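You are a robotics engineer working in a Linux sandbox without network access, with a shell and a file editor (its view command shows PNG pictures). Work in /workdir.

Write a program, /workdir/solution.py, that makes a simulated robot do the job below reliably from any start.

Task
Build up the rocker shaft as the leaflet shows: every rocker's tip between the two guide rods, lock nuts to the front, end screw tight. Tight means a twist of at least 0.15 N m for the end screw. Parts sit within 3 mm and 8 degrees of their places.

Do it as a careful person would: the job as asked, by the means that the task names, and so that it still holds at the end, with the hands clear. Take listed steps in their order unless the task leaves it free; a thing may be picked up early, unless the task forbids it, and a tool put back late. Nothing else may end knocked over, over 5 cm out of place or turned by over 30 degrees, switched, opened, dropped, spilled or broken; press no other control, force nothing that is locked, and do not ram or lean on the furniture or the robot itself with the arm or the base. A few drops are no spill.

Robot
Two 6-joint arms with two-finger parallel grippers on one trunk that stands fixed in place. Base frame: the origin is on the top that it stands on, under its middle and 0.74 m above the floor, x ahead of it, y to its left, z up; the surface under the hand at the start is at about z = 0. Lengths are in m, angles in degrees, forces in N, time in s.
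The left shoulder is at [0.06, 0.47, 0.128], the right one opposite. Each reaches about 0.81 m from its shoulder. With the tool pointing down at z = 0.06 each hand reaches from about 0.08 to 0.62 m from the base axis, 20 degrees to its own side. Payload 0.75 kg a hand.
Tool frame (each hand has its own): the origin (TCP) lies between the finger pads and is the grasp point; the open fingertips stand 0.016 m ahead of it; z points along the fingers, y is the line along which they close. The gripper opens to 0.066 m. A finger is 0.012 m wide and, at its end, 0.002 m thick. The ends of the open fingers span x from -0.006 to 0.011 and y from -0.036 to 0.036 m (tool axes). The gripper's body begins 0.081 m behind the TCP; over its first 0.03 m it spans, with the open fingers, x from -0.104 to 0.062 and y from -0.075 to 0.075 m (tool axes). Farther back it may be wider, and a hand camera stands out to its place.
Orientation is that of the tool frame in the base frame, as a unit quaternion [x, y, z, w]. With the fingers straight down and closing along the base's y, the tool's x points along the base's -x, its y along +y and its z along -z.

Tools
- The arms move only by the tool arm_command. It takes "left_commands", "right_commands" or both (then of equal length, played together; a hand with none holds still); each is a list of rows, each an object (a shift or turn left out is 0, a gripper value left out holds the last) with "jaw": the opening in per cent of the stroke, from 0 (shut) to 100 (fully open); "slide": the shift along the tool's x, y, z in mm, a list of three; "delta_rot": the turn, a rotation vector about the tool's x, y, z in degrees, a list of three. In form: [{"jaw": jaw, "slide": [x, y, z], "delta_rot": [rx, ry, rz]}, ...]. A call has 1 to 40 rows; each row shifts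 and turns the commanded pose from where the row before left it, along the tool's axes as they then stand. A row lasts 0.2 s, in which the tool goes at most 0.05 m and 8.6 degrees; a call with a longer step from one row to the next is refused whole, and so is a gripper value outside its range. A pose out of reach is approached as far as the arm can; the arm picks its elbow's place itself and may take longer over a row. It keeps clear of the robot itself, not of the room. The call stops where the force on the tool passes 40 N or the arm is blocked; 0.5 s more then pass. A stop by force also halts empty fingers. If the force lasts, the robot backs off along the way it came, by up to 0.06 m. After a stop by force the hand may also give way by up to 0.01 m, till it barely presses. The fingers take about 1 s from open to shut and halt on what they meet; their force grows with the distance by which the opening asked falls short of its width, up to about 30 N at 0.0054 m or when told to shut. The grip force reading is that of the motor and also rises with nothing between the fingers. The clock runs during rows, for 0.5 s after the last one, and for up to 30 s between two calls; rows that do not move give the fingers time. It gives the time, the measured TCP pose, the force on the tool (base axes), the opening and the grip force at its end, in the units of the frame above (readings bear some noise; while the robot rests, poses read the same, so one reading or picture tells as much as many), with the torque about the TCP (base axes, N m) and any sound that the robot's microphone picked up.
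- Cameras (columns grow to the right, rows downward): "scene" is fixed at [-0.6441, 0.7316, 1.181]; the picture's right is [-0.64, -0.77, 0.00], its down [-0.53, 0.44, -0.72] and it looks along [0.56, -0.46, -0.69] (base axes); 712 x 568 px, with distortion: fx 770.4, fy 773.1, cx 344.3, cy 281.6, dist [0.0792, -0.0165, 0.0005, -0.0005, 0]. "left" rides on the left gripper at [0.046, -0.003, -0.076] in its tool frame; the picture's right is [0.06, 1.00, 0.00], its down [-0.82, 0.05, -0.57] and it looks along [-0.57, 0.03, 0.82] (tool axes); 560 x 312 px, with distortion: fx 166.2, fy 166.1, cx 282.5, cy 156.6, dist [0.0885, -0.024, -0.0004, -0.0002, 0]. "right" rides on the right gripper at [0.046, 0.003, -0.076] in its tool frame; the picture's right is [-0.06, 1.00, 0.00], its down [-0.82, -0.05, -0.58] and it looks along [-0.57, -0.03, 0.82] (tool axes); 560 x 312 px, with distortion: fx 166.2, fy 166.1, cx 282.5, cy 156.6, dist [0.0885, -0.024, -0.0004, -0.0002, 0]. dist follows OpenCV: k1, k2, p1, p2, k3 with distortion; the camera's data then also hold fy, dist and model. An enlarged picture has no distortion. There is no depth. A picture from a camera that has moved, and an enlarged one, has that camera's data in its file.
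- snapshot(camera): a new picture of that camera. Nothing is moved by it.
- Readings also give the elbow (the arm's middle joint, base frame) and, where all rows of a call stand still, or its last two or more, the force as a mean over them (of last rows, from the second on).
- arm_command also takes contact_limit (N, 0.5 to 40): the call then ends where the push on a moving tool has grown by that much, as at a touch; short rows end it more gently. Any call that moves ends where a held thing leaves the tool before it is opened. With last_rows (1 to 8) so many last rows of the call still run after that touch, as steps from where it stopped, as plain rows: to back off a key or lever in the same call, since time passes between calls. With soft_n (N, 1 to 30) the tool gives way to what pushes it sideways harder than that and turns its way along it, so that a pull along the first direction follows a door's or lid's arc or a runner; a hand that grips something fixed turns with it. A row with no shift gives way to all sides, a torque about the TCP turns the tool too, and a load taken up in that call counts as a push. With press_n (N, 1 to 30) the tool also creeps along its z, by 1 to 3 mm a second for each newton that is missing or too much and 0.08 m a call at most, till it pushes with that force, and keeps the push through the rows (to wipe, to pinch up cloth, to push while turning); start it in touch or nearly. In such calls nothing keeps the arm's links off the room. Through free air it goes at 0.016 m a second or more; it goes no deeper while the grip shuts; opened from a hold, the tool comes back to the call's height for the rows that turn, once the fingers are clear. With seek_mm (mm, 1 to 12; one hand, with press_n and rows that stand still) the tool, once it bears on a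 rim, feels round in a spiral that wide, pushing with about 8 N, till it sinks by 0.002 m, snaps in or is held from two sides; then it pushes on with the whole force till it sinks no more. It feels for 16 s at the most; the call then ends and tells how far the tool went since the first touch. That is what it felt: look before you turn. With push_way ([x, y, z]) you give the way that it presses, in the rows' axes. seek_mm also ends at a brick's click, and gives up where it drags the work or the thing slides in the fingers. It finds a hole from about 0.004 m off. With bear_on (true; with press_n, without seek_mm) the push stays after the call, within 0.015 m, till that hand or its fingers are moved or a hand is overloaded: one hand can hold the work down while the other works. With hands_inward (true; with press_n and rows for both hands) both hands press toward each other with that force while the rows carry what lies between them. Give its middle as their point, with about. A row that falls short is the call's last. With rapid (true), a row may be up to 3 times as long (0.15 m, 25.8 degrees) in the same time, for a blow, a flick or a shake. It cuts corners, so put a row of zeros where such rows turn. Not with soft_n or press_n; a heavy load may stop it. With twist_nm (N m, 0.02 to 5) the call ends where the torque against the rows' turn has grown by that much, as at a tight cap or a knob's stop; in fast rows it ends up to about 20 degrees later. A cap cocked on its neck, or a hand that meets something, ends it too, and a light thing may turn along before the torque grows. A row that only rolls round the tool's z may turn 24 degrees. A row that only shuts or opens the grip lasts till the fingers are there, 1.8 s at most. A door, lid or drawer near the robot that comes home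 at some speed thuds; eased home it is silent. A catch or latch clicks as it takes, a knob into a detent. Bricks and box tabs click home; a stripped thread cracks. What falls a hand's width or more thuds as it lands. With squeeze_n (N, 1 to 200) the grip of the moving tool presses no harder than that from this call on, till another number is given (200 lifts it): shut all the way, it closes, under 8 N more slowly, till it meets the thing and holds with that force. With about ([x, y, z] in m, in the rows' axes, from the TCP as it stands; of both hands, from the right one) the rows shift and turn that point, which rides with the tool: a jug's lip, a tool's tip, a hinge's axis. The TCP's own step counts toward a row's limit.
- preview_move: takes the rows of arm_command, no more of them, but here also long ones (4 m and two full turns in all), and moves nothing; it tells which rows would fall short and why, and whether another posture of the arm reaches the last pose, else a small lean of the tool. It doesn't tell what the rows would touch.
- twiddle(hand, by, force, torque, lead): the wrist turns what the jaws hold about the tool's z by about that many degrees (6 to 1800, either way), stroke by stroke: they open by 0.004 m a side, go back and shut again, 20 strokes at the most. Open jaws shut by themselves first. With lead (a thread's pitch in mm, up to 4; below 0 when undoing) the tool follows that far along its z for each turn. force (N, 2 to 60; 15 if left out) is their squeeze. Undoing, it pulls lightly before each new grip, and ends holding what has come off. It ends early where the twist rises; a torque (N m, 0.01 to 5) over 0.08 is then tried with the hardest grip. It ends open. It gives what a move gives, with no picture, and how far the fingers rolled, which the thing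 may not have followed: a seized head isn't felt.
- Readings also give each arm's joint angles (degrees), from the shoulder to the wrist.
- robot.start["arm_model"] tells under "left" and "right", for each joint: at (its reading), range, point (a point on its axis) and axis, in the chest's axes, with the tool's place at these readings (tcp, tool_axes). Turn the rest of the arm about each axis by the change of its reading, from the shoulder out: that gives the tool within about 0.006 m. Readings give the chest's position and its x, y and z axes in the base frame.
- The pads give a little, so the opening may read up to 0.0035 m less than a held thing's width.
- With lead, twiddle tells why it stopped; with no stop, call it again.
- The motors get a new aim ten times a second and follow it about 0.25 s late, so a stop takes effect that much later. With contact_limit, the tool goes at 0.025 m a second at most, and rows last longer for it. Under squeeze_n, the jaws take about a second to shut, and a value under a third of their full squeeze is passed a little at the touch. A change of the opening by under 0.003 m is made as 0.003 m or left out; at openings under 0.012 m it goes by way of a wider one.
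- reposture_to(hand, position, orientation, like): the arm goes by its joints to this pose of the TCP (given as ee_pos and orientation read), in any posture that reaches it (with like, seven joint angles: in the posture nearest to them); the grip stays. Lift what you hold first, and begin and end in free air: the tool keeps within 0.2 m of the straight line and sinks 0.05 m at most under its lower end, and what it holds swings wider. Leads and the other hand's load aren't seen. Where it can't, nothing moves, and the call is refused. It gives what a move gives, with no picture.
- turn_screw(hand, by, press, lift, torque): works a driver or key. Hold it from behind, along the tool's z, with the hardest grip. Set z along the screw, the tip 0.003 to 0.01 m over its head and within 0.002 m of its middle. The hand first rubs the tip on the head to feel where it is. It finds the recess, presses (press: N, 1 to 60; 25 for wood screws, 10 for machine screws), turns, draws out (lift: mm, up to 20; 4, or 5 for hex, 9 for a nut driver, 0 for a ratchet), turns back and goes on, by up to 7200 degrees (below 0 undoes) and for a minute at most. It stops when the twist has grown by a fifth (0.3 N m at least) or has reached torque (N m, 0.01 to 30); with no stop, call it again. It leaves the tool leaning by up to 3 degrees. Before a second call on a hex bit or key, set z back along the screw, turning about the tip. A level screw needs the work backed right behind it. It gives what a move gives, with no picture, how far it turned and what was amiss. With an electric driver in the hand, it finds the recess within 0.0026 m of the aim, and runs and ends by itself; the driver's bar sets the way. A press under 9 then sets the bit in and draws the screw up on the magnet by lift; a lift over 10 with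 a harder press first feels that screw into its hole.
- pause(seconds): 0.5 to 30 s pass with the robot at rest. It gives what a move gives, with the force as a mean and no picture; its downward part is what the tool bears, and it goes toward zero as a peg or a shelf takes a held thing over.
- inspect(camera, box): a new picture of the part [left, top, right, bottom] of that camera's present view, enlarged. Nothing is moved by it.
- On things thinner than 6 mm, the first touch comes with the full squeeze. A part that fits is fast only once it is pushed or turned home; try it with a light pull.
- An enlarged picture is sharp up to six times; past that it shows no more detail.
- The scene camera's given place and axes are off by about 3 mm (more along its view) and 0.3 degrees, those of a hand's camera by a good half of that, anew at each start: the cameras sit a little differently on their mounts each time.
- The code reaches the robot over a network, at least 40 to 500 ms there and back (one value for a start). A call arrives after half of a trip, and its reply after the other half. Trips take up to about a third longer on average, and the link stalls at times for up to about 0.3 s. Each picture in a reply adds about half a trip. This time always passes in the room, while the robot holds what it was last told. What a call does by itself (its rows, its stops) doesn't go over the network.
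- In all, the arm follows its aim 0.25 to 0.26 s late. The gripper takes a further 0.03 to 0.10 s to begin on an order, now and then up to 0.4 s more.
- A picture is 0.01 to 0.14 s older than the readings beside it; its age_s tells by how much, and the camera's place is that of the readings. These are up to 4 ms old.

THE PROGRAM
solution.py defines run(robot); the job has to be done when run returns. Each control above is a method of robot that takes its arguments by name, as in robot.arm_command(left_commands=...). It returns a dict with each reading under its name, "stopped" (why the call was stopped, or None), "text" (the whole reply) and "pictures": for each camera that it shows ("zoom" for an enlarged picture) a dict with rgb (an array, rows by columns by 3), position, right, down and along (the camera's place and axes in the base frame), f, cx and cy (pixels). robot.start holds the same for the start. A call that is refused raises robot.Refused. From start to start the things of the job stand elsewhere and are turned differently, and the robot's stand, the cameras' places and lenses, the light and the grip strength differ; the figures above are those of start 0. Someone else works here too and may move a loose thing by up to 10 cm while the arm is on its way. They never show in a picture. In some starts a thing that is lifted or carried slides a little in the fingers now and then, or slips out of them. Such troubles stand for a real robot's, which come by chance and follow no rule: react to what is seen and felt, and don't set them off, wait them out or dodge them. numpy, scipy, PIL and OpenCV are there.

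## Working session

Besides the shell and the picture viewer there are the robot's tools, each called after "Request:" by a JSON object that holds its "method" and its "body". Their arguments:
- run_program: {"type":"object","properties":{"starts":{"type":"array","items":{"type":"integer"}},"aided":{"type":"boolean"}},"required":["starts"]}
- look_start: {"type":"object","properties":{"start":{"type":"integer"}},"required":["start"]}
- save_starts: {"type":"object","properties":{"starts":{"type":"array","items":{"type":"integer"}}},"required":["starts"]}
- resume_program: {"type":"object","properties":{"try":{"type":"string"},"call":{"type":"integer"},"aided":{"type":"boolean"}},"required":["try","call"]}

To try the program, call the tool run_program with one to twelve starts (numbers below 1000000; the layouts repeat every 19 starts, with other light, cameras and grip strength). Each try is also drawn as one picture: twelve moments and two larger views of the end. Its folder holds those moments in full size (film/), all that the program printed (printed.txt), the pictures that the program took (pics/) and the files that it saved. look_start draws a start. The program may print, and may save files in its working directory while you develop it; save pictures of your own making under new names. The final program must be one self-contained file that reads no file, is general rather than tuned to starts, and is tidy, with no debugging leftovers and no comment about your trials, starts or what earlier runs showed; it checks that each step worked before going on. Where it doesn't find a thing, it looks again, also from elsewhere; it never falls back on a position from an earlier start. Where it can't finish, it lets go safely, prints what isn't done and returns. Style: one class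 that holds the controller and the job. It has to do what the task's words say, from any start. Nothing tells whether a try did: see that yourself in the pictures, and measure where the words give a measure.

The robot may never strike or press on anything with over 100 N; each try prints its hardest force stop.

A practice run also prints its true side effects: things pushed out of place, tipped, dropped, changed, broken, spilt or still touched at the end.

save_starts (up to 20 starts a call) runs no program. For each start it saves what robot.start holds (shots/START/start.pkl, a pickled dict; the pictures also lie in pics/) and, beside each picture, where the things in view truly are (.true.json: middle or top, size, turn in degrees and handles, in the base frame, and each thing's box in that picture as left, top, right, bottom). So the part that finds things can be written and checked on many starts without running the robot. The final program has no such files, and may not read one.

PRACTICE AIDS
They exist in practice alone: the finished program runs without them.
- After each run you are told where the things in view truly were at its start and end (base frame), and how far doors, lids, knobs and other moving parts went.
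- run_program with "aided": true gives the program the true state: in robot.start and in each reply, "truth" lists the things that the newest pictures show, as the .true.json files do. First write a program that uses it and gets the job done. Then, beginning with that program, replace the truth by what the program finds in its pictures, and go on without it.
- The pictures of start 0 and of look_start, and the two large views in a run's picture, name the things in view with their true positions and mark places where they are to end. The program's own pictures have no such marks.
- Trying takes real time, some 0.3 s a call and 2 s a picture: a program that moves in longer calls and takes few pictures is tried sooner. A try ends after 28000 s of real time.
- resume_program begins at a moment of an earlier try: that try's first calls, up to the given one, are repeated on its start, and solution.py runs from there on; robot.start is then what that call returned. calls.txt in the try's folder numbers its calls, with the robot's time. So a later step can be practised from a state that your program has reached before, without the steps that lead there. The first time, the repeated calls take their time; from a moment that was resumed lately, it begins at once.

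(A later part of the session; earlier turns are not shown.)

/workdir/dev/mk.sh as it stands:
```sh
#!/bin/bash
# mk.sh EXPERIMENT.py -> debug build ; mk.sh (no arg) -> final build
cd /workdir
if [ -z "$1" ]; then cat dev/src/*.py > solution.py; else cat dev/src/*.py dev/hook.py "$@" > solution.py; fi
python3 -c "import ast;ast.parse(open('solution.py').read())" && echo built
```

Request:
{"method": "resume_program", "body": {"try": "053_start307", "call": 76, "aided": true}}

```text
start 307: the program ran to its end; ended at 214 s after 53 calls; force stops 0; side effects: none; picture: runs/055_start307/film.png
truly, at the start (base frame, m): thrust collar middle [0.213, -0.132, 0.005], turned -77.0 degrees; exhaust rocker middle [0.091, 0.326, 0.008], turned -54.0 degrees; shaft pedestal middle [0.08, -0.073, 0.01], turned -89.0 degrees; intake rocker middle [0.053, 0.108, 0.008], turned -84.0 degrees; spacer sleeve middle [0.014, -0.163, 0.01], turned -68.0 degrees; intake rocker middle [0.332, 0.072, 0.008], turned -76.0 degrees; shaft pedestal middle [0.326, -0.069, 0.01], turned -62.0 degrees; exhaust rocker middle [0.196, 0.32, 0.008], turned -75.0 degrees; spacer sleeve middle [0.315, -0.163, 0.01], turned -90.0 degrees; exhaust rocker middle [0.356, 0.264, 0.008], turned -112.0 degrees; shaft pedestal middle [0.392, -0.12, 0.01], turned -93.0 degrees; intake rocker middle [0.177, 0.208, 0.008], turned -72.0 degrees; thrust collar middle [0.209, -0.066, 0.005], turned -57.0 degrees; shaft end cap middle [0.164, -0.262, 0.006], turned -107.0 degrees; end screw middle [0.246, -0.285, 0.031], turned -79.0 degrees; hex key middle [0.314, -0.271, 0.048], turned -79.0 degrees
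truly, at the end (base frame, m): thrust collar middle [0.199, 0.055, 0.041], turned 120.0 degrees; exhaust rocker middle [0.091, 0.326, 0.008], turned -54.0 degrees; shaft pedestal middle [0.08, -0.073, 0.01], turned -89.0 degrees; intake rocker middle [0.053, 0.108, 0.008], turned -84.0 degrees; spacer sleeve middle [0.014, -0.163, 0.01], turned -68.0 degrees; intake rocker middle [0.332, 0.072, 0.008], turned -76.0 degrees; shaft pedestal middle [0.326, -0.069, 0.01], turned -62.0 degrees; exhaust rocker middle [0.196, 0.32, 0.008], turned -75.0 degrees; spacer sleeve middle [0.315, -0.163, 0.01], turned -90.0 degrees; exhaust rocker middle [0.356, 0.264, 0.008], turned -112.0 degrees; shaft pedestal middle [0.392, -0.12, 0.01], turned -93.0 degrees; intake rocker middle [0.177, 0.208, 0.008], turned -72.0 degrees; thrust collar middle [0.209, -0.066, 0.005], turned -57.0 degrees; shaft end cap middle [0.164, -0.262, 0.006], turned -107.0 degrees; end screw middle [0.246, -0.285, 0.031], turned -79.0 degrees; hex key middle [0.314, -0.271, 0.048], turned -79.0 degrees
espace(hand='left', side=np.float64(1.0), under=0, opening=21, skew=0, leans=(50, 50), bottom=54.0)
[104 t=182 v9]  jaws 21 F=[-2.8, -0.4, -1.0] T=[0.02, -0.13, 0.09] w=21.7 g=0.1
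[107 t=187 v10]  slide [202.19  85.98 201.66] err [-1.46  0.32 -0.55  0.52  0.04 -0.1 ] F=[-2.2, 7.5, -2.5] T=[0.04, 0.1, -0.2] w=21.7 g=0.0
[108 t=188 v10]  settle [-1.46  0.32 -0.55  0.52  0.04 -0.1 ] -> [ 0.74  0.31 -0.83 -0.11  1.03  1.05] 1 moves
[110 t=190 v11]  slide [202.01  71.96 201.66] err [ 1.27  0.47 -1.04  0.25  0.45  0.17] F=[-2.8, 8.4, -2.2] T=[0.02, 0.06, -0.21] w=21.7 g=0.2
[111 t=192 v11]  jaws 35.7 F=[1.1, 1.3, 0.2] T=[0.07, 0.04, 0.03] w=35.7 g=0.0
[118 t=204 v13]  slide [202.04 106.96  59.89] err [-1.44  1.05  0.15 -0.09  0.19  0.5 ] F=[2.4, -7.7, -4.1] T=[0.07, -0.05, 0.2] w=21.5 g=0.0
[118 t=204 v13] MARK check_seat 
[119 t=204 v14]  track collar ok p [201.98  54.32  35.42] axis [0. 0.] yaw -149.7 agree 0.87   jig [202.36  53.37]
[119 t=204 v14] MARK clear_hands 
[121 t=214 v14] DONE
```

```bash
cd /workdir; for r in 054 055; do echo == $r; grep -v '^$' runs/${r}_start307/printed.txt | cut -c1-200 | head -40; done
```

```text
== 054
[68 t=113 v0] MARK mount 1
[69 t=113 v1]  track collar ok p [202.07  57.16 261.2 ] axis [-0.03 -0.07] yaw -150.7 agree 0.84 inhand [-1.59  1.23 20.3 ] jig [201.96  56.89]
[70 t=115 v1]  nudge z 251.6 err [-0.67 -1.27 -3.36  0.1   0.28  0.08] F=[1.5, 4.1, 10.2] T=[-0.23, 0.14, 0.02] w=26.2 g=27.6
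[71 t=116 v1]  jaws 0 F=[-1.1, -3.7, 2.5] T=[0.09, -0.02, -0.14] w=26.7 g=7.5
[72 t=117 v1]  nudge z 245.7 err [ 0.01 -0.31 -2.89 -0.17  0.27  0.45] F=[4.1, 13.7, 4.9] T=[-0.14, 0.06, 0.03] w=26.7 g=5.4
[73 t=118 v1]  nudge z 239.6 err [-0.06 -0.42 -5.   -0.4   0.35  0.49] F=[3.5, 10.8, 6.1] T=[-0.15, 0.12, -0.05] w=26.7 g=5.5
[74 t=120 v1]  nudge z 235.7 err [-0.34 -0.34 -2.95 -0.32  0.38  0.69] F=[2.9, 9.1, 5.9] T=[-0.22, 0.2, -0.03] w=26.7 g=5.2
[75 t=121 v1]  nudge z 229.6 err [-0.26 -0.89 -1.47 -0.25  0.34  0.53] F=[2.5, 7.9, 3.2] T=[-0.12, 0.07, 0.01] w=26.7 g=5.5
[76 t=122 v1]  nudge z 224.0 err [-0.45 -0.61 -0.96 -0.17  0.38  0.73] F=[3.1, 10.5, 5.4] T=[-0.18, 0.08, -0.08] w=26.7 g=5.4
[76 t=122 v1] LIFT namespace(hand='left', side=np.float64(1.0), under=0, opening=21, skew=0, leans=(50, 50), bottom=54.0)
[77 t=124 v1]  jaws 21 F=[-1.6, 2.9, -1.2] T=[-0.05, 0.1, -0.19] w=21.5 g=0.1
[80 t=130 v2]  slide [201.51  88.74 201.66] err [-0.51 -0.93 -0.65  0.35 -0.06 -0.11] F=[-1.6, 6.3, -2.8] T=[0.03, 0.07, -0.2] w=21.5 g=0.0
[82 t=131 v3]  slide [201.48  74.74 201.66] err [-1.47 -6.24 -0.15 -0.48  0.62  0.14] F=[-7.1, 27.3, 2.0] T=[-0.25, -0.05, -0.2] w=22.2 g=2.3
[85 t=135 v3]  settle [-1.47 -6.24 -0.15 -0.48  0.62  0.14] -> [ 2.15  2.41 -0.38  0.58  0.15  1.07] 3 moves
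[86 t=137 v3]  jaws 35.7 F=[1.0, 2.7, 0.3] T=[0.02, 0.05, 0.03] w=35.7 g=0.0
[93 t=148 v5]  slide [201.42 109.74  55.62] err [ 0.12 -0.35 -0.5  -0.03  0.04  0.18] F=[3.0, -7.8, -3.2] T=[0.16, 0.03, 0.1] w=21.5 g=0.1
[93 t=148 v5] MARK check_seat 
[94 t=148 v6]  track collar ok p [201.48  57.09  35.19] axis [0.01 0.02] yaw -150.1 agree 0.90   jig [201.62  55.97]
[94 t=148 v6] MARK clear_hands 
[96 t=159 v6] DONE
== 055
[68 t=124 v0] stopped: stopped in row 4 (right hand): the held thing left the tool; the commanded pose is now the measured one
[68 t=124 v0] MISHAP test []
[69 t=125 v0]  jaws 0 F=[1.6, 2.3, -0.4] T=[0.02, 0.08, 0.02] w=22.5 g=25.8
[72 t=131 v0]  jaws 0 F=[-2.5, -7.4, -3.9] T=[-0.05, 0.01, 0.11] w=22.5 g=25.5
[72 t=131 v0] PUT DOWN
[74 t=140 v1]  track collar ok p [ 273.47 -123.16   40.84] axis [-1.33 -4.08] yaw 0.0 agree 0.56 inhand [-3.04  0.55 19.5 ] jig [201.95  56.9 ]
[75 t=142 v1]  slide [ 274.53 -118.09   25.93] err [-0.23  1.02 -0.03 -0.11  0.02  0.14] F=[-6.1, -10.8, 1.6] T=[0.15, 0.0, 0.0] w=22.5 g=25.9
[76 t=143 v1]  settle [-0.23  1.02 -2.03 -0.11  0.02  0.14] -> [-0.45  0.55 -1.84  0.    0.11  0.26] 1 moves
[77 t=145 v1]  slide [ 274.53 -118.09   16.43] err [-0.2  -0.3  -2.35 -0.06 -0.03 -0.27] F=[0.3, 0.8, 6.8] T=[0.0, -0.07, -0.13] w=22.5 g=25.7
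[78 t=147 v1]  jaws 42.5 F=[-3.9, -5.8, 0.2] T=[0.2, -0.02, 0.02] w=42.5 g=0.1
[80 t=149 v2] MARK mount 1
[80 t=149 v2] PICK collar [ 269.94 -122.81] yaw -1 right cost 0.0 48 lean 30 head -120 [59.63 41.46 74.12 -0.98 94.62  1.65]
[81 t=151 v2]  jaws 48 F=[-0.5, -0.9, -4.9] T=[0.12, -0.11, 0.04] w=48.5 g=0.0
[84 t=152 v4]  track collar ok p [ 269.96 -122.67   -0.  ] axis [-0.  0.] yaw 0.2 agree 1.00   jig [202.4   54.31]
[85 t=154 v4]  slide [ 274.48 -114.77   31.82] err [-0.02 -1.76  0.27  0.11 -0.03 -0.01] F=[1.3, 2.0, 4.9] T=[-0.08, 0.06, -0.08] w=48.5 g=0.1
[86 t=154 v5]  track collar ok p [ 269.95 -122.65   -0.  ] axis [-0.  0.] yaw 0.2 agree 1.00   jig [202.42  54.28]
[87 t=155 v5]  settle [-0.04 -1.8   0.32  0.06 -0.05  0.03] -> [-0.45 -0.37  0.5  -0.27  0.03 -0.03] 1 moves
[88 t=157 v5]  slide [ 274.47 -114.75   18.32] err [-0.52  0.05 -0.74 -0.45  0.22  0.14] F=[0.4, 2.8, 6.2] T=[-0.1, 0.03, 0.12] w=48.3 g=0.1
[89 t=158 v5]  jaws 0 F=[4.1, 2.1, 5.7] T=[0.02, 0.05, 0.09] w=26.2 g=27.8
[91 t=160 v6]  track collar ok p [ 272.61 -124.65   40.13] axis [-0.08 -0.37] yaw -0.0 agree 0.93 inhand [-0.72  1.19 20.71] jig [202.33  54.3 ]
[93 t=169 v7]  track collar ok p [203.34  56.63 276.77] axis [-0.06 -0.48] yaw -149.7 agree 0.88 inhand [-0.73  1.2  21.6 ] jig [202.34  54.29]
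[94 t=170 v7]  slide [201.17  44.32 282.81] err [-0.75 -0.49 -0.53  0.02  0.09 -0.07] F=[5.3, 15.9, 6.2] T=[-0.17, 0.16, -0.04] w=26.2 g=28.3
[95 t=170 v8]  track collar ok p [203.07  55.03 263.91] axis [-0.05 -0.34] yaw -149.5 agree 0.85 inhand [-0.78  1.22 22.01] jig [202.35  54.29]
[97 t=173 v8]  settle [-0.72 -0.75 -0.28 -0.34  0.06 -0.1 ] -> [-0.22 -0.25 -0.07 -0.34  0.05 -0.1 ] 2 moves
[98 t=173 v9]  track collar ok p [202.69  54.3  263.48] axis [ 0.1  -0.32] yaw -149.6 agree 0.88 inhand [-0.92  1.18 22.19] jig [202.37  54.28]
[99 t=175 v9]  nudge z 251.6 err [-0.22  0.45 -1.91 -0.16  0.09 -0.14] F=[1.2, 6.1, -1.1] T=[0.16, -0.02, -0.09] w=26.2 g=27.7
[100 t=176 v9]  jaws 0 F=[0.7, 3.0, -4.7] T=[0.19, -0.01, -0.1] w=26.7 g=6.8
[101 t=177 v9]  nudge z 244.6 err [-0.5   0.37  1.16  0.16 -0.02 -0.4 ] F=[3.5, 12.5, 5.4] T=[-0.19, 0.0, -0.06] w=26.7 g=6.6
[102 t=179 v9]  nudge z 234.4 err [-0.68  0.43  1.62  0.58  0.15 -0.07] F=[4.1, 9.5, 6.3] T=[-0.16, 0.12, 0.06] w=26.7 g=7.2
[103 t=180 v9]  nudge z 224.0 err [-0.54  0.52  0.76  0.24  0.21 -0.27] F=[5.3, 14.3, 4.4] T=[-0.18, 0.01, -0.08] w=26.7 g=7.0
[103 t=180 v9] LIFT namespace(hand='left', side=np.float64(1.0), under=0, opening=21, skew=0, leans=(50, 50), bottom=54.0)
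[104 t=182 v9]  jaws 21 F=[-2.8, -0.4, -1.0] T=[0.02, -0.13, 0.09] w=21.7 g=0.1
[107 t=187 v10]  slide [202.19  85.98 201.66] err [-1.46  0.32 -0.55  0.52  0.04 -0.1 ] F=[-2.2, 7.5, -2.5] T=[0.04, 0.1, -0.2] w=21.7 g=0.0
[108 t=188 v10]  settle [-1.46  0.32 -0.55  0.52  0.04 -0.1 ] -> [ 0.74  0.31 -0.83 -0.11  1.03  1.05] 1 moves
[110 t=190 v11]  slide [202.01  71.96 201.66] err [ 1.27  0.47 -1.04  0.25  0.45  0.17] F=[-2.8, 8.4, -2.2] T=[0.02, 0.06, -0.21] w=21.7 g=0.2
[111 t=192 v11]  jaws 35.7 F=[1.1, 1.3, 0.2] T=[0.07, 0.04, 0.03] w=35.7 g=0.0
[118 t=204 v13]  slide [202.04 106.96  59.89] err [-1.44  1.05  0.15 -0.09  0.19  0.5 ] F=[2.4, -7.7, -4.1] T=[0.07, -0.05, 0.2] w=21.5 g=0.0
[118 t=204 v13] MARK check_seat 
[119 t=204 v14]  track collar ok p [201.98  54.32  35.42] axis [0. 0.] yaw -149.7 agree 0.87   jig [202.36  53.37]
[119 t=204 v14] MARK clear_hands 
```

```bash
cd /workdir/dev; awk 'length>120' src/*.py; cp -r src src_ctx16a; timeout 560 python3 mock.py 3 11 2>&1 | tail -8; cd ..; dev/mk.sh; cp solution.py dev/solution_056.py; python3 -m pyflakes solution.py 2>&1 | head; grep -n "open(\|pickle\|truth" solution.py
```

```text
== 11
   staged exhaust [203. 363.] [245. 225.]
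   staged exhaust [ 60. 278.] [245. 225.]
   staged sleeve [  -2. -115.] [ 270. -100.]
   raked exhaust [-18.07 192.77   0.  ] [ 95.15 258.14   0.  ] 
   staged pedestal [  92. -152.] [ 270. -100.]
The rocker shaft is built up and its end screw is tight.
   t 1303 calls 518 pics 193 get_bearings:49/1 mount:863/19 check_seat:6/0 set_screw:43/1 run_screw_down:131/0 set_key:44/1 tighten:107/1 put_key_back:53/1 clear_hands:6/0
built
python3.13: No module named pyflakes
```

Request:
{"method": "run_program", "body": {"starts": [322,323,324,325,326,327,328,329,330,331,332,333], "aided": false}}

```text
start 322: the program ran to its end; ended at 1457 s after 879 calls; force stops 0; side effects: none; picture: runs/056_start322/film.png
truly, at the start (base frame, m): thrust collar middle [0.223, -0.099, 0.005], turned -67.0 degrees; exhaust rocker middle [0.025, 0.166, 0.008], turned -57.0 degrees; shaft pedestal middle [-0.013, -0.084, 0.01], turned -81.0 degrees; intake rocker middle [0.101, 0.134, 0.008], turned -89.0 degrees; spacer sleeve middle [0.016, -0.259, 0.01], turned -79.0 degrees; intake rocker middle [0.164, 0.146, 0.008], turned -91.0 degrees; shaft pedestal middle [0.099, -0.194, 0.01], turned -92.0 degrees; exhaust rocker middle [0.102, 0.285, 0.008], turned -93.0 degrees; spacer sleeve middle [0.297, -0.133, 0.01], turned -68.0 degrees; exhaust rocker middle [0.222, 0.293, 0.008], turned -66.0 degrees; shaft pedestal middle [0.168, -0.2, 0.01], turned -96.0 degrees; intake rocker middle [0.329, 0.025, 0.008], turned -130.0 degrees; thrust collar middle [0.247, -0.014, 0.005], turned -65.0 degrees; shaft end cap middle [0.336, -0.248, 0.006], turned -62.0 degrees; end screw middle [0.158, -0.325, 0.031], turned -115.0 degrees; leaflet middle [0.437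, 0.367, 0.133], turned -85.0 degrees
truly, at the end (base frame, m): thrust collar middle [0.15, 0.005, 0.041], turned 180.0 degrees; exhaust rocker middle [0.149, -0.001, 0.198], turned -90.0 degrees; shaft pedestal middle [0.157, 0.005, 0.216], turned -90.0 degrees; intake rocker middle [0.149, -0.001, 0.126], turned -85.0 degrees; spacer sleeve middle [0.15, 0.005, 0.18], turned -169.0 degrees; intake rocker middle [0.148, -0.001, 0.09], turned -94.0 degrees; shaft pedestal middle [0.157, 0.005, 0.072], turned -92.0 degrees; exhaust rocker middle [0.149, -0.001, 0.162], turned -85.0 degrees; spacer sleeve middle [0.15, 0.005, 0.108], turned 180.0 degrees; exhaust rocker middle [0.148, -0.001, 0.054], turned -94.0 degrees; shaft pedestal middle [0.157, 0.005, 0.144], turned -92.0 degrees; intake rocker middle [0.149, -0.001, 0.234], turned -91.0 degrees; thrust collar middle [0.15, 0.005, 0.247], turned -139.0 degrees; shaft end cap middle [0.15, 0.005, 0.259], turned -169.0 degrees; end screw middle [0.15, 0.005, 0.26], turned 117.0 degrees; hex key middle [0.22, -0.354, 0.048], turned 66.0 degrees
Trying again: the exhaust is no longer where it was
Trying again: the sleeve needs another grip
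The rocker shaft is built up and its end screw is tight.

start 323: the program ran to its end; ended at 1358 s after 822 calls; force stops 0; side effects: none; picture: runs/056_start323/film.png
truly, at the start (base frame, m): thrust collar middle [0.092, -0.115, 0.005], turned -106.0 degrees; exhaust rocker middle [0.027, 0.161, 0.008], turned -78.0 degrees; shaft pedestal middle [-0.002, -0.153, 0.01], turned -91.0 degrees; intake rocker middle [0.095, 0.197, 0.008], turned -89.0 degrees; spacer sleeve middle [0.152, -0.199, 0.01], turned -124.0 degrees; intake rocker middle [0.164, 0.143, 0.008], turned -89.0 degrees; shaft pedestal middle [0.06, -0.195, 0.01], turned -99.0 degrees; exhaust rocker middle [0.149, 0.26, 0.008], turned -91.0 degrees; spacer sleeve middle [0.098, -0.273, 0.01], turned -121.0 degrees; exhaust rocker middle [0.205, 0.29, 0.008], turned -98.0 degrees; shaft pedestal middle [0.255, -0.082, 0.01], turned -72.0 degrees; intake rocker middle [0.28, 0.03, 0.008], turned -67.0 degrees; thrust collar middle [0.177, -0.123, 0.005], turned -93.0 degrees; shaft end cap middle [0.275, -0.158, 0.006], turned -105.0 degrees; end screw middle [0.261, -0.342, 0.031], turned -78.0 degrees; hex key middle [0.329, -0.328, 0.048], turned -78.0 degrees
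truly, at the end (base frame, m): thrust collar middle [0.15, 0.005, 0.247], turned -151.0 degrees; exhaust rocker middle [0.149, -0.001, 0.198], turned -91.0 degrees; shaft pedestal middle [0.157, 0.005, 0.216], turned -90.0 degrees; intake rocker middle [0.149, -0.001, 0.234], turned -90.0 degrees; spacer sleeve middle [0.15, 0.005, 0.108], turned 90.0 degrees; intake rocker middle [0.149, -0.001, 0.126], turned -88.0 degrees; shaft pedestal middle [0.157, 0.005, 0.144], turned -92.0 degrees; exhaust rocker middle [0.149, -0.001, 0.162], turned -89.0 degrees; spacer sleeve middle [0.15, 0.005, 0.18], turned 120.0 degrees; exhaust rocker middle [0.148, -0.001, 0.054], turned -95.0 degrees; shaft pedestal middle [0.157, 0.005, 0.072], turned -92.0 degrees; intake rocker middle [0.149, -0.001, 0.09], turned -85.0 degrees; thrust collar middle [0.15, 0.005, 0.041], turned -177.0 degrees; shaft end cap middle [0.15, 0.005, 0.259], turned 123.0 degrees; end screw middle [0.15, 0.005, 0.26], turned -170.0 degrees; hex key middle [0.329, -0.327, 0.048], turned -79.0 degrees
Trying again: the exhaust is no longer where it was
The rocker shaft is built up and its end screw is tight.

start 324: the program ran to its end; ended at 1705 s after 889 calls; force stops 0; side effects: none; picture: runs/056_start324/film.png
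truly, at the start (base frame, m): thrust collar middle [0.105, 0.004, 0.005], turned -87.0 degrees; exhaust rocker middle [0.01, 0.254, 0.008], turned -65.0 degrees; shaft pedestal middle [0.087, -0.11, 0.01], turned -109.0 degrees; intake rocker middle [0.083, 0.174, 0.008], turned -84.0 degrees; spacer sleeve middle [0.11, -0.242, 0.01], turned -79.0 degrees; intake rocker middle [0.328, 0.086, 0.008], turned -100.0 degrees; shaft pedestal middle [0.294, -0.04, 0.01], turned -126.0 degrees; exhaust rocker middle [0.201, 0.325, 0.008], turned -76.0 degrees; spacer sleeve middle [0.314, -0.121, 0.01], turned -103.0 degrees; exhaust rocker middle [0.203, 0.199, 0.008], turned -74.0 degrees; shaft pedestal middle [0.412, -0.058, 0.01], turned -95.0 degrees; intake rocker middle [0.286, 0.227, 0.008], turned -57.0 degrees; thrust collar middle [0.185, -0.079, 0.005], turned -107.0 degrees; shaft end cap middle [0.184, -0.155, 0.006], turned -71.0 degrees; end screw middle [0.272, -0.281, 0.031], turned -112.0 degrees; hex key middle [0.337, -0.307, 0.048], turned -112.0 degrees
truly, at the end (base frame, m): thrust collar middle [0.2, 0.055, 0.247], turned -176.0 degrees; exhaust rocker middle [0.198, 0.049, 0.198], turned -90.0 degrees; shaft pedestal middle [0.207, 0.055, 0.216], turned -91.0 degrees; intake rocker middle [0.198, 0.05, 0.234], turned -93.0 degrees; spacer sleeve middle [0.2, 0.055, 0.18], turned 117.0 degrees; intake rocker middle [0.198, 0.049, 0.126], turned -95.0 degrees; shaft pedestal middle [0.207, 0.055, 0.144], turned -92.0 degrees; exhaust rocker middle [0.198, 0.049, 0.162], turned -93.0 degrees; spacer sleeve middle [0.2, 0.055, 0.108], turned 156.0 degrees; exhaust rocker middle [0.198, 0.05, 0.054], turned -95.0 degrees; shaft pedestal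 middle [0.207, 0.055, 0.072], turned -92.0 degrees; intake rocker middle [0.199, 0.049, 0.09], turned -86.0 degrees; thrust collar middle [0.2, 0.055, 0.041], turned 149.0 degrees; shaft end cap middle [0.2, 0.055, 0.259], turned 135.0 degrees; end screw middle [0.2, 0.055, 0.26], turned 101.0 degrees; hex key middle [0.337, -0.308, 0.048], turned -114.0 degrees
Trying again: the arm was stopped
Trying again: the arm was stopped
The rocker shaft is built up and its end screw is tight.

start 325: the program ran to its end; ended at 1293 s after 829 calls; force stops 0; side effects: none; picture: runs/056_start325/film.png
truly, at the start (base frame, m): thrust collar middle [0.133, -0.034, 0.005], turned -85.0 degrees; shaft pedestal middle [0.175, -0.196, 0.01], turned -98.0 degrees; intake rocker middle [0.194, 0.178, 0.008], turned -69.0 degrees; spacer sleeve middle [0.203, -0.257, 0.01], turned -76.0 degrees; intake rocker middle [0.264, 0.137, 0.008], turned -95.0 degrees; shaft pedestal middle [0.359, -0.108, 0.01], turned -70.0 degrees; exhaust rocker middle [0.153, 0.283, 0.008], turned -53.0 degrees; spacer sleeve middle [0.253, -0.205, 0.01], turned -121.0 degrees; exhaust rocker middle [0.313, 0.286, 0.008], turned -105.0 degrees; shaft pedestal middle [0.357, -0.183, 0.01], turned -128.0 degrees; intake rocker middle [0.439, 0.091, 0.008], turned -98.0 degrees; thrust collar middle [0.265, -0.138, 0.005], turned -69.0 degrees; shaft end cap middle [0.34, -0.279, 0.006], turned -88.0 degrees; end screw middle [0.207, -0.34, 0.031], turned -124.0 degrees; leaflet middle [0.465, 0.391, 0.133], turned -90.0 degrees; hex key middle [0.265, -0.379, 0.048], turned -124.0 degrees
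truly, at the end (base frame, m): thrust collar middle [0.25, 0.005, 0.247], turned -105.0 degrees; exhaust rocker middle [0.249, -0.001, 0.054], turned -85.0 degrees; shaft pedestal middle [0.257, 0.005, 0.216], turned -90.0 degrees; intake rocker middle [0.249, -0.001, 0.126], turned -89.0 degrees; spacer sleeve middle [0.25, 0.005, 0.108], turned 120.0 degrees; intake rocker middle [0.249, -0.001, 0.09], turned -86.0 degrees; shaft pedestal middle [0.257, 0.005, 0.072], turned -91.0 degrees; exhaust rocker middle [0.249, -0.001, 0.198], turned -87.0 degrees; spacer sleeve middle [0.25, 0.005, 0.18], turned 78.0 degrees; exhaust rocker middle [0.248, -0.001, 0.162], turned -94.0 degrees; shaft pedestal middle [0.257, 0.005, 0.144], turned -93.0 degrees; intake rocker middle [0.249, -0.001, 0.234], turned -91.0 degrees; thrust collar middle [0.25, 0.005, 0.041], turned -180.0 degrees; shaft end cap middle [0.25, 0.005, 0.259], turned -131.0 degrees; end screw middle [0.25, 0.005, 0.26], turned 77.0 degrees; hex key middle [0.265, -0.38, 0.048], turned -123.0 degrees
Trying again: the exhaust did not go onto the shaft
The rocker shaft is built up and its end screw is tight.

start 326: the program ran to its end; ended at 1465 s after 882 calls; force stops 0; side effects: none; picture: runs/056_start326/film.png
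truly, at the start (base frame, m): thrust collar middle [0.213, -0.132, 0.005], turned -77.0 degrees; exhaust rocker middle [0.091, 0.326, 0.008], turned -54.0 degrees; shaft pedestal middle [0.08, -0.073, 0.01], turned -89.0 degrees; intake rocker middle [0.053, 0.108, 0.008], turned -84.0 degrees; spacer sleeve middle [0.014, -0.163, 0.01], turned -68.0 degrees; intake rocker middle [0.332, 0.072, 0.008], turned -76.0 degrees; shaft pedestal middle [0.326, -0.069, 0.01], turned -62.0 degrees; exhaust rocker middle [0.196, 0.32, 0.008], turned -75.0 degrees; spacer sleeve middle [0.315, -0.163, 0.01], turned -90.0 degrees; exhaust rocker middle [0.356, 0.264, 0.008], turned -112.0 degrees; shaft pedestal middle [0.392, -0.12, 0.01], turned -93.0 degrees; intake rocker middle [0.177, 0.208, 0.008], turned -72.0 degrees; thrust collar middle [0.209, -0.066, 0.005], turned -57.0 degrees; shaft end cap middle [0.164, -0.262, 0.006], turned -107.0 degrees; end screw middle [0.246, -0.285, 0.031], turned -79.0 degrees; hex key middle [0.314, -0.271, 0.048], turned -79.0 degrees
truly, at the end (base frame, m): thrust collar middle [0.2, 0.055, 0.041], turned 118.0 degrees; exhaust rocker middle [0.199, 0.049, 0.198], turned -91.0 degrees; shaft pedestal middle [0.207, 0.055, 0.216], turned -90.0 degrees; intake rocker middle [0.199, 0.049, 0.234], turned -90.0 degrees; spacer sleeve middle [0.2, 0.055, 0.18], turned -154.0 degrees; intake rocker middle [0.199, 0.049, 0.09], turned -87.0 degrees; shaft pedestal middle [0.207, 0.055, 0.072], turned -89.0 degrees; exhaust rocker middle [0.199, 0.049, 0.162], turned -85.0 degrees; spacer sleeve middle [0.2, 0.055, 0.108], turned 152.0 degrees; exhaust rocker middle [0.199, 0.049, 0.054], turned -88.0 degrees; shaft pedestal middle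 [0.207, 0.055, 0.144], turned -91.0 degrees; intake rocker middle [0.199, 0.049, 0.126], turned -86.0 degrees; thrust collar middle [0.2, 0.055, 0.247], turned -134.0 degrees; shaft end cap middle [0.2, 0.055, 0.259], turned 106.0 degrees; end screw middle [0.2, 0.055, 0.26], turned 104.0 degrees; hex key middle [0.313, -0.272, 0.048], turned 101.0 degrees
Trying again: the intake did not go onto the shaft
Trying again: the arm was stopped on its way
Trying again: the key did not go into its hole
The rocker shaft is built up and its end screw is tight.

start 327: the program ran to its end; ended at 1412 s after 824 calls; force stops 0; side effects: none; picture: runs/056_start327/film.png
truly, at the start (base frame, m): thrust collar middle [0.103, -0.089, 0.005], turned -122.0 degrees; exhaust rocker middle [0.019, 0.247, 0.008], turned -86.0 degrees; shaft pedestal middle [0.036, -0.175, 0.01], turned -72.0 degrees; intake rocker middle [0.094, 0.061, 0.008], turned -120.0 degrees; spacer sleeve middle [0.195, -0.185, 0.01], turned -100.0 degrees; intake rocker middle [0.19, 0.146, 0.008], turned -69.0 degrees; shaft pedestal middle [0.293, -0.112, 0.01], turned -73.0 degrees; exhaust rocker middle [0.202, 0.26, 0.008], turned -93.0 degrees; spacer sleeve middle [0.119, -0.288, 0.01], turned -60.0 degrees; exhaust rocker middle [0.321, 0.255, 0.008], turned -119.0 degrees; shaft pedestal middle [0.41, -0.081, 0.01], turned -68.0 degrees; intake rocker middle [0.281, 0.141, 0.008], turned -73.0 degrees; thrust collar middle [0.324, -0.019, 0.005], turned -89.0 degrees; shaft end cap middle [0.404, -0.142, 0.006], turned -83.0 degrees; end screw middle [0.214, -0.359, 0.031], turned -90.0 degrees; hex key middle [0.284, -0.359, 0.048], turned -90.0 degrees
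truly, at the end (base frame, m): thrust collar middle [0.2, 0.005, 0.247], turned -166.0 degrees; exhaust rocker middle [0.199, -0.001, 0.198], turned -90.0 degrees; shaft pedestal middle [0.207, 0.005, 0.216], turned -91.0 degrees; intake rocker middle [0.199, -0.001, 0.09], turned -85.0 degrees; spacer sleeve middle [0.2, 0.005, 0.108], turned 119.0 degrees; intake rocker middle [0.199, -0.001, 0.234], turned -90.0 degrees; shaft pedestal middle [0.207, 0.005, 0.144], turned -92.0 degrees; exhaust rocker middle [0.199, -0.001, 0.054], turned -88.0 degrees; spacer sleeve middle [0.2, 0.005, 0.18], turned 151.0 degrees; exhaust rocker middle [0.199, -0.001, 0.162], turned -88.0 degrees; shaft pedestal middle [0.207, 0.005, 0.072], turned -89.0 degrees; intake rocker middle [0.199, -0.001, 0.126], turned -87.0 degrees; thrust collar middle [0.2, 0.006, 0.041], turned -180.0 degrees; shaft end cap middle [0.2, 0.005, 0.259], turned -165.0 degrees; end screw middle [0.2, 0.005, 0.26], turned -177.0 degrees; hex key middle [0.284, -0.358, 0.048], turned 92.0 degrees
Trying again: the pedestal is not where the hand took it
The rocker shaft is built up and its end screw is tight.

start 328: the program ran to its end; ended at 1660 s after 855 calls; force stops 0; side effects: none; picture: runs/056_start328/film.png
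truly, at the start (base frame, m): exhaust rocker middle [0.05, 0.207, 0.008], turned -88.0 degrees; shaft pedestal middle [0.106, -0.2, 0.01], turned -97.0 degrees; intake rocker middle [0.079, 0.09, 0.008], turned -73.0 degrees; spacer sleeve middle [0.237, -0.202, 0.01], turned -67.0 degrees; intake rocker middle [0.178, 0.148, 0.008], turned -72.0 degrees; shaft pedestal middle [0.304, -0.076, 0.01], turned -102.0 degrees; exhaust rocker middle [0.197, 0.25, 0.008], turned -119.0 degrees; spacer sleeve middle [0.328, -0.196, 0.01], turned -121.0 degrees; exhaust rocker middle [0.291, 0.295, 0.008], turned -105.0 degrees; shaft pedestal middle [0.385, -0.149, 0.01], turned -94.0 degrees; intake rocker middle [0.275, 0.159, 0.008], turned -84.0 degrees; thrust collar middle [0.218, -0.131, 0.005], turned -81.0 degrees; shaft end cap middle [0.228, -0.319, 0.006], turned -76.0 degrees; end screw middle [0.079, -0.323, 0.031], turned -109.0 degrees; leaflet middle [0.495, 0.303, 0.133], turned -107.0 degrees; hex key middle [0.145, -0.345, 0.048], turned -109.0 degrees
truly, at the end (base frame, m): thrust collar middle [0.2, 0.005, 0.247], turned 179.0 degrees; exhaust rocker middle [0.199, -0.001, 0.198], turned -90.0 degrees; shaft pedestal middle [0.207, 0.005, 0.216], turned -91.0 degrees; intake rocker middle [0.199, -0.001, 0.234], turned -90.0 degrees; spacer sleeve middle [0.2, 0.005, 0.18], turned 151.0 degrees; intake rocker middle [0.198, -0.001, 0.126], turned -92.0 degrees; shaft pedestal middle [0.207, 0.004, 0.144], turned -93.0 degrees; exhaust rocker middle [0.199, -0.001, 0.162], turned -87.0 degrees; spacer sleeve middle [0.2, 0.005, 0.108], turned 105.0 degrees; exhaust rocker middle [0.199, -0.001, 0.054], turned -91.0 degrees; shaft pedestal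 middle [0.207, 0.005, 0.072], turned -91.0 degrees; intake rocker middle [0.199, -0.001, 0.09], turned -88.0 degrees; thrust collar middle [0.2, 0.005, 0.041], turned -161.0 degrees; shaft end cap middle [0.2, 0.005, 0.259], turned 173.0 degrees; end screw middle [0.2, 0.005, 0.26], turned 125.0 degrees; hex key middle [0.145, -0.345, 0.048], turned -109.0 degrees
Trying again: the key did not go into its hole
The rocker shaft is built up and its end screw is tight.

start 329: the program ran to its end; ended at 1382 s after 805 calls; force stops 0; side effects: none; picture: runs/056_start329/film.png
truly, at the start (base frame, m): thrust collar middle [0.152, -0.074, 0.005], turned -118.0 degrees; exhaust rocker middle [0.136, 0.313, 0.008], turned -122.0 degrees; shaft pedestal middle [0.081, -0.128, 0.01], turned -71.0 degrees; intake rocker middle [0.071, 0.117, 0.008], turned -83.0 degrees; spacer sleeve middle [0.028, -0.212, 0.01], turned -69.0 degrees; intake rocker middle [0.311, 0.098, 0.008], turned -87.0 degrees; shaft pedestal middle [0.219, -0.126, 0.01], turned -93.0 degrees; exhaust rocker middle [0.214, 0.274, 0.008], turned -101.0 degrees; spacer sleeve middle [0.31, -0.128, 0.01], turned -111.0 degrees; exhaust rocker middle [0.311, 0.327, 0.008], turned -103.0 degrees; shaft pedestal middle [0.293, -0.059, 0.01], turned -66.0 degrees; intake rocker middle [0.285, 0.199, 0.008], turned -89.0 degrees; thrust collar middle [0.21, -0.074, 0.005], turned -90.0 degrees; shaft end cap middle [0.356, -0.18, 0.006], turned -105.0 degrees; end screw middle [0.112, -0.312, 0.031], turned -60.0 degrees; hex key middle [0.173, -0.277, 0.048], turned -60.0 degrees
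truly, at the end (base frame, m): thrust collar middle [0.2, 0.055, 0.041], turned 150.0 degrees; exhaust rocker middle [0.199, 0.049, 0.198], turned -90.0 degrees; shaft pedestal middle [0.207, 0.055, 0.216], turned -90.0 degrees; intake rocker middle [0.199, 0.049, 0.234], turned -92.0 degrees; spacer sleeve middle [0.2, 0.055, 0.18], turned 176.0 degrees; intake rocker middle [0.199, 0.049, 0.126], turned -86.0 degrees; shaft pedestal middle [0.207, 0.055, 0.144], turned -92.0 degrees; exhaust rocker middle [0.199, 0.049, 0.054], turned -91.0 degrees; spacer sleeve middle [0.2, 0.055, 0.108], turned 120.0 degrees; exhaust rocker middle [0.199, 0.049, 0.162], turned -88.0 degrees; shaft pedestal middle [0.207, 0.055, 0.072], turned -91.0 degrees; intake rocker middle [0.199, 0.049, 0.09], turned -90.0 degrees; thrust collar middle [0.2, 0.055, 0.247], turned -180.0 degrees; shaft end cap middle [0.2, 0.056, 0.259], turned 120.0 degrees; end screw middle [0.2, 0.055, 0.26], turned 152.0 degrees; hex key middle [0.172, -0.278, 0.048], turned -59.0 degrees
The rocker shaft is built up and its end screw is tight.

start 330: the program ran to its end; ended at 1409 s after 832 calls; force stops 6, the hardest at 40 N; side effects: none; picture: runs/056_start330/film.png
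truly, at the start (base frame, m): thrust collar middle [0.097, -0.033, 0.005], turned -120.0 degrees; exhaust rocker middle [0.124, 0.127, 0.008], turned -63.0 degrees; shaft pedestal middle [0.143, -0.201, 0.01], turned -114.0 degrees; intake rocker middle [0.2, 0.155, 0.008], turned -93.0 degrees; spacer sleeve middle [0.088, -0.121, 0.01], turned -106.0 degrees; intake rocker middle [0.267, 0.147, 0.008], turned -75.0 degrees; shaft pedestal middle [0.263, -0.184, 0.01], turned -77.0 degrees; exhaust rocker middle [0.211, 0.269, 0.008], turned -80.0 degrees; spacer sleeve middle [0.167, -0.272, 0.01], turned -98.0 degrees; exhaust rocker middle [0.334, 0.253, 0.008], turned -87.0 degrees; shaft pedestal middle [0.431, -0.16, 0.01], turned -104.0 degrees; intake rocker middle [0.342, 0.09, 0.008], turned -79.0 degrees; thrust collar middle [0.368, -0.087, 0.005], turned -73.0 degrees; shaft end cap middle [0.415, -0.227, 0.006], turned -56.0 degrees; end screw middle [0.257, -0.327, 0.031], turned -95.0 degrees; hex key middle [0.327, -0.332, 0.048], turned -95.0 degrees
truly, at the end (base frame, m): thrust collar middle [0.25, 0.005, 0.247], turned 167.0 degrees; exhaust rocker middle [0.249, -0.001, 0.198], turned -90.0 degrees; shaft pedestal middle [0.257, 0.005, 0.144], turned -92.0 degrees; intake rocker middle [0.249, -0.001, 0.126], turned -90.0 degrees; spacer sleeve middle [0.25, 0.005, 0.18], turned 155.0 degrees; intake rocker middle [0.249, -0.001, 0.234], turned -90.0 degrees; shaft pedestal middle [0.257, 0.005, 0.216], turned -91.0 degrees; exhaust rocker middle [0.249, -0.001, 0.162], turned -86.0 degrees; spacer sleeve middle [0.25, 0.005, 0.108], turned 119.0 degrees; exhaust rocker middle [0.249, -0.001, 0.054], turned -89.0 degrees; shaft pedestal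 middle [0.257, 0.005, 0.072], turned -92.0 degrees; intake rocker middle [0.249, -0.001, 0.09], turned -87.0 degrees; thrust collar middle [0.25, 0.005, 0.041], turned -121.0 degrees; shaft end cap middle [0.25, 0.005, 0.259], turned 168.0 degrees; end screw middle [0.25, 0.005, 0.26], turned 101.0 degrees; hex key middle [0.325, -0.331, 0.048], turned -95.0 degrees
Trying again: the exhaust is no longer where it was
Trying again: the arm was stopped
Trying again: the arm was stopped on its way
Trying again: the arm was stopped on its way
Trying again: the arm was stopped
The rocker shaft is built up and its end screw is tight.

start 331: the program ran to its end; ended at 1394 s after 842 calls; force stops 0; side effects: none; picture: runs/056_start331/film.png
truly, at the start (base frame, m): thrust collar middle [0.098, -0.053, 0.005], turned -98.0 degrees; exhaust rocker middle [0.025, 0.186, 0.008], turned -122.0 degrees; shaft pedestal middle [0.054, -0.144, 0.01], turned -107.0 degrees; intake rocker middle [0.12, 0.154, 0.008], turned -122.0 degrees; spacer sleeve middle [0.233, -0.133, 0.01], turned -63.0 degrees; intake rocker middle [0.227, 0.184, 0.008], turned -90.0 degrees; shaft pedestal middle [0.335, -0.065, 0.01], turned -56.0 degrees; exhaust rocker middle [0.093, 0.296, 0.008], turned -88.0 degrees; spacer sleeve middle [0.33, -0.125, 0.01], turned -113.0 degrees; exhaust rocker middle [0.181, 0.33, 0.008], turned -120.0 degrees; shaft pedestal middle [0.425, -0.026, 0.01], turned -125.0 degrees; intake rocker middle [0.283, 0.222, 0.008], turned -100.0 degrees; thrust collar middle [0.326, 0.017, 0.005], turned -94.0 degrees; shaft end cap middle [0.231, -0.208, 0.006], turned -70.0 degrees; end screw middle [0.086, -0.277, 0.031], turned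 -115.0 degrees; leaflet middle [0.449, 0.325, 0.133], turned -98.0 degrees
truly, at the end (base frame, m): thrust collar middle [0.2, 0.055, 0.041], turned -150.0 degrees; exhaust rocker middle [0.198, 0.05, 0.162], turned -92.0 degrees; shaft pedestal middle [0.207, 0.055, 0.216], turned -92.0 degrees; intake rocker middle [0.199, 0.049, 0.126], turned -86.0 degrees; spacer sleeve middle [0.2, 0.055, 0.108], turned 156.0 degrees; intake rocker middle [0.199, 0.05, 0.234], turned -91.0 degrees; shaft pedestal middle [0.207, 0.055, 0.072], turned -92.0 degrees; exhaust rocker middle [0.199, 0.049, 0.198], turned -90.0 degrees; spacer sleeve middle [0.2, 0.055, 0.18], turned 106.0 degrees; exhaust rocker middle [0.199, 0.049, 0.054], turned -86.0 degrees; shaft pedestal middle [0.207, 0.055, 0.144], turned -91.0 degrees; intake rocker middle [0.199, 0.049, 0.09], turned -86.0 degrees; thrust collar middle [0.2, 0.055, 0.247], turned 15.0 degrees; shaft end cap middle [0.2, 0.055, 0.259], turned 146.0 degrees; end screw middle [0.2, 0.055, 0.26], turned 117.0 degrees; hex key middle [0.149, -0.306, 0.048], turned 65.0 degrees
The rocker shaft is built up and its end screw is tight.

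start 332: the program ran to its end; ended at 1512 s after 778 calls; force stops 0; side effects: none; picture: runs/056_start332/film.png
truly, at the start (base frame, m): thrust collar middle [0.083, -0.021, 0.005], turned -63.0 degrees; exhaust rocker middle [0.102, 0.169, 0.008], turned -97.0 degrees; shaft pedestal middle [0.104, -0.113, 0.01], turned -82.0 degrees; intake rocker middle [0.135, 0.067, 0.008], turned -114.0 degrees; spacer sleeve middle [0.204, -0.217, 0.01], turned -91.0 degrees; intake rocker middle [0.194, 0.187, 0.008], turned -76.0 degrees; shaft pedestal middle [0.341, -0.131, 0.01], turned -75.0 degrees; exhaust rocker middle [0.242, 0.294, 0.008], turned -97.0 degrees; spacer sleeve middle [0.386, -0.194, 0.01], turned -105.0 degrees; exhaust rocker middle [0.259, 0.191, 0.008], turned -94.0 degrees; shaft pedestal middle [0.441, -0.112, 0.01], turned -91.0 degrees; intake rocker middle [0.391, 0.042, 0.008], turned -105.0 degrees; thrust collar middle [0.359, -0.062, 0.005], turned -123.0 degrees; shaft end cap middle [0.388, -0.252, 0.006], turned -76.0 degrees; end screw middle [0.27, -0.364, 0.031], turned -61.0 degrees; hex key middle [0.331, -0.33, 0.048], turned -61.0 degrees
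truly, at the end (base frame, m): thrust collar middle [0.25, 0.005, 0.247], turned -122.0 degrees; exhaust rocker middle [0.249, -0.001, 0.198], turned -91.0 degrees; shaft pedestal middle [0.257, 0.005, 0.216], turned -89.0 degrees; intake rocker middle [0.249, -0.001, 0.126], turned -85.0 degrees; spacer sleeve middle [0.25, 0.005, 0.108], turned 121.0 degrees; intake rocker middle [0.249, -0.001, 0.234], turned -90.0 degrees; shaft pedestal middle [0.257, 0.004, 0.072], turned -94.0 degrees; exhaust rocker middle [0.249, -0.001, 0.162], turned -85.0 degrees; spacer sleeve middle [0.25, 0.005, 0.18], turned 135.0 degrees; exhaust rocker middle [0.249, -0.001, 0.054], turned -85.0 degrees; shaft pedestal middle [0.257, 0.005, 0.144], turned -93.0 degrees; intake rocker middle [0.249, -0.001, 0.09], turned -86.0 degrees; thrust collar middle [0.25, 0.005, 0.041], turned 149.0 degrees; shaft end cap middle [0.25, 0.005, 0.259], turned -169.0 degrees; end screw middle [0.25, 0.005, 0.26], turned 163.0 degrees; hex key middle [0.331, -0.333, 0.048], turned 120.0 degrees
Trying again: the exhaust is no longer where it was
Trying again: the sleeve did not go onto the shaft
The rocker shaft is built up and its end screw is tight.

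start 333: the program ran to its end; ended at 1198 s after 761 calls; force stops 0; side effects: none; picture: runs/056_start333/film.png
truly, at the start (base frame, m): thrust collar middle [0.06, -0.063, 0.005], turned -114.0 degrees; exhaust rocker middle [0.072, 0.239, 0.008], turned -121.0 degrees; shaft pedestal middle [0.127, -0.132, 0.01], turned -100.0 degrees; intake rocker middle [0.151, 0.185, 0.008], turned -85.0 degrees; spacer sleeve middle [0.22, -0.259, 0.01], turned -89.0 degrees; intake rocker middle [0.227, 0.208, 0.008], turned -91.0 degrees; shaft pedestal middle [0.274, -0.062, 0.01], turned -93.0 degrees; exhaust rocker middle [0.171, 0.35, 0.008], turned -74.0 degrees; spacer sleeve middle [0.226, -0.139, 0.01], turned -54.0 degrees; exhaust rocker middle [0.293, 0.35, 0.008], turned -127.0 degrees; shaft pedestal middle [0.378, -0.117, 0.01], turned -75.0 degrees; intake rocker middle [0.383, 0.071, 0.008], turned -111.0 degrees; thrust collar middle [0.113, -0.074, 0.005], turned -73.0 degrees; shaft end cap middle [0.206, -0.212, 0.006], turned -88.0 degrees; end screw middle [0.084, -0.293, 0.031], turned -115.0 degrees; hex key middle [0.147, -0.323, 0.048], turned -115.0 degrees
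truly, at the end (base frame, m): thrust collar middle [0.2, 0.055, 0.247], turned 165.0 degrees; exhaust rocker middle [0.198, 0.05, 0.162], turned -95.0 degrees; shaft pedestal middle [0.207, 0.055, 0.216], turned -90.0 degrees; intake rocker middle [0.199, 0.049, 0.126], turned -86.0 degrees; spacer sleeve middle [0.2, 0.055, 0.108], turned 151.0 degrees; intake rocker middle [0.199, 0.049, 0.09], turned -91.0 degrees; shaft pedestal middle [0.207, 0.055, 0.144], turned -92.0 degrees; exhaust rocker middle [0.199, 0.049, 0.198], turned -89.0 degrees; spacer sleeve middle [0.2, 0.055, 0.18], turned 165.0 degrees; exhaust rocker middle [0.199, 0.049, 0.054], turned -90.0 degrees; shaft pedestal middle [0.207, 0.055, 0.072], turned -92.0 degrees; intake rocker middle [0.199, 0.049, 0.234], turned -90.0 degrees; shaft end cap middle [0.2, 0.054, 0.259], turned 120.0 degrees; end screw middle [0.2, 0.055, 0.26], turned 123.0 degrees; hex key middle [0.146, -0.325, 0.048], turned 63.0 degrees; screw block middle [0.114, -0.309, 0.018], turned -116.0 degrees
Trying again: the pedestal needs another grip
The rocker shaft is built up and its end screw is tight.
```

```bash
cd /workdir; ls runs/056_start330; grep -v 'arm_command$\|inspect$\|reposture_to$' runs/056_start330/calls.txt | head -20; cat runs/056_start330/printed.txt; awk '/reposture/{print}' runs/056_start330/calls.txt | tr '\n' ';' | cut -c1-2500; cat dev/raw.py
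```

```text
calls.txt
film
film.png
pics
printed.txt
solution.py
Trying again: the exhaust is no longer where it was
Trying again: the arm was stopped
Trying again: the arm was stopped on its way
Trying again: the arm was stopped on its way
Trying again: the arm was stopped
The rocker shaft is built up and its end screw is tight.
1 4.9 s reposture_to;3 10.4 s reposture_to;9 28.9 s reposture_to;15 45.0 s reposture_to;28 63.0 s reposture_to;106 187.1 s reposture_to;127 226.6 s reposture_to;149 258.4 s reposture_to;152 263.9 s reposture_to;154 267.0 s reposture_to;157 270.5 s reposture_to;161 276.7 s reposture_to;163 279.6 s reposture_to;166 283.1 s reposture_to;170 290.4 s reposture_to;175 301.9 s reposture_to;197 335.7 s reposture_to;218 373.7 s reposture_to;245 421.1 s reposture_to;289 488.1 s reposture_to;330 569.0 s reposture_to;363 627.3 s reposture_to;475 814.6 s reposture_to;502 868.6 s reposture_to;515 888.4 s reposture_to;591 1017.5 s reposture_to;680 1163.7 s reposture_to;709 1214.8 s reposture_to;800 1355.9 s reposture_to;830 1400.9 s reposture_to;
"""raw.py RUN cols width CALL... : sheet of the zoom pictures of those inspect calls (final builds have no rec.pkl)"""
import sys, glob, os, cv2, numpy as np
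run, cols, width = sys.argv[1], int(sys.argv[2]), int(sys.argv[3])
d = '/workdir/runs/' + run
calls = [l.split() for l in open(d + '/calls.txt')]
ins = [int(c[0]) for c in calls if c[3] == 'inspect']
pics = sorted(glob.glob(d + '/pics/*_zoom.png'), key=lambda p: int(os.path.basename(p).split('_')[0]))
assert len(ins) == len(pics), (len(ins), len(pics))
want = []
for a in sys.argv[4:]:
    lo, hi = (map(int, a.split('-')) if '-' in a else (int(a), int(a)))
    want += [k for k, n in enumerate(ins) if lo <= n <= hi]
tiles = []
for k in want:
    im = cv2.imread(pics[k]); im = cv2.resize(im, (width, int(width * 0.8)), interpolation=cv2.INTER_AREA)
    cv2.putText(im, str(ins[k]), (4, 18), 0, 0.6, (0, 255, 255), 2); tiles.append(im)
while len(tiles) % cols: tiles.append(np.zeros_like(tiles[0]))
cv2.imwrite('/workdir/v/a.png', np.vstack([np.hstack(tiles[i:i + cols]) for i in range(0, len(tiles), cols)]))
```

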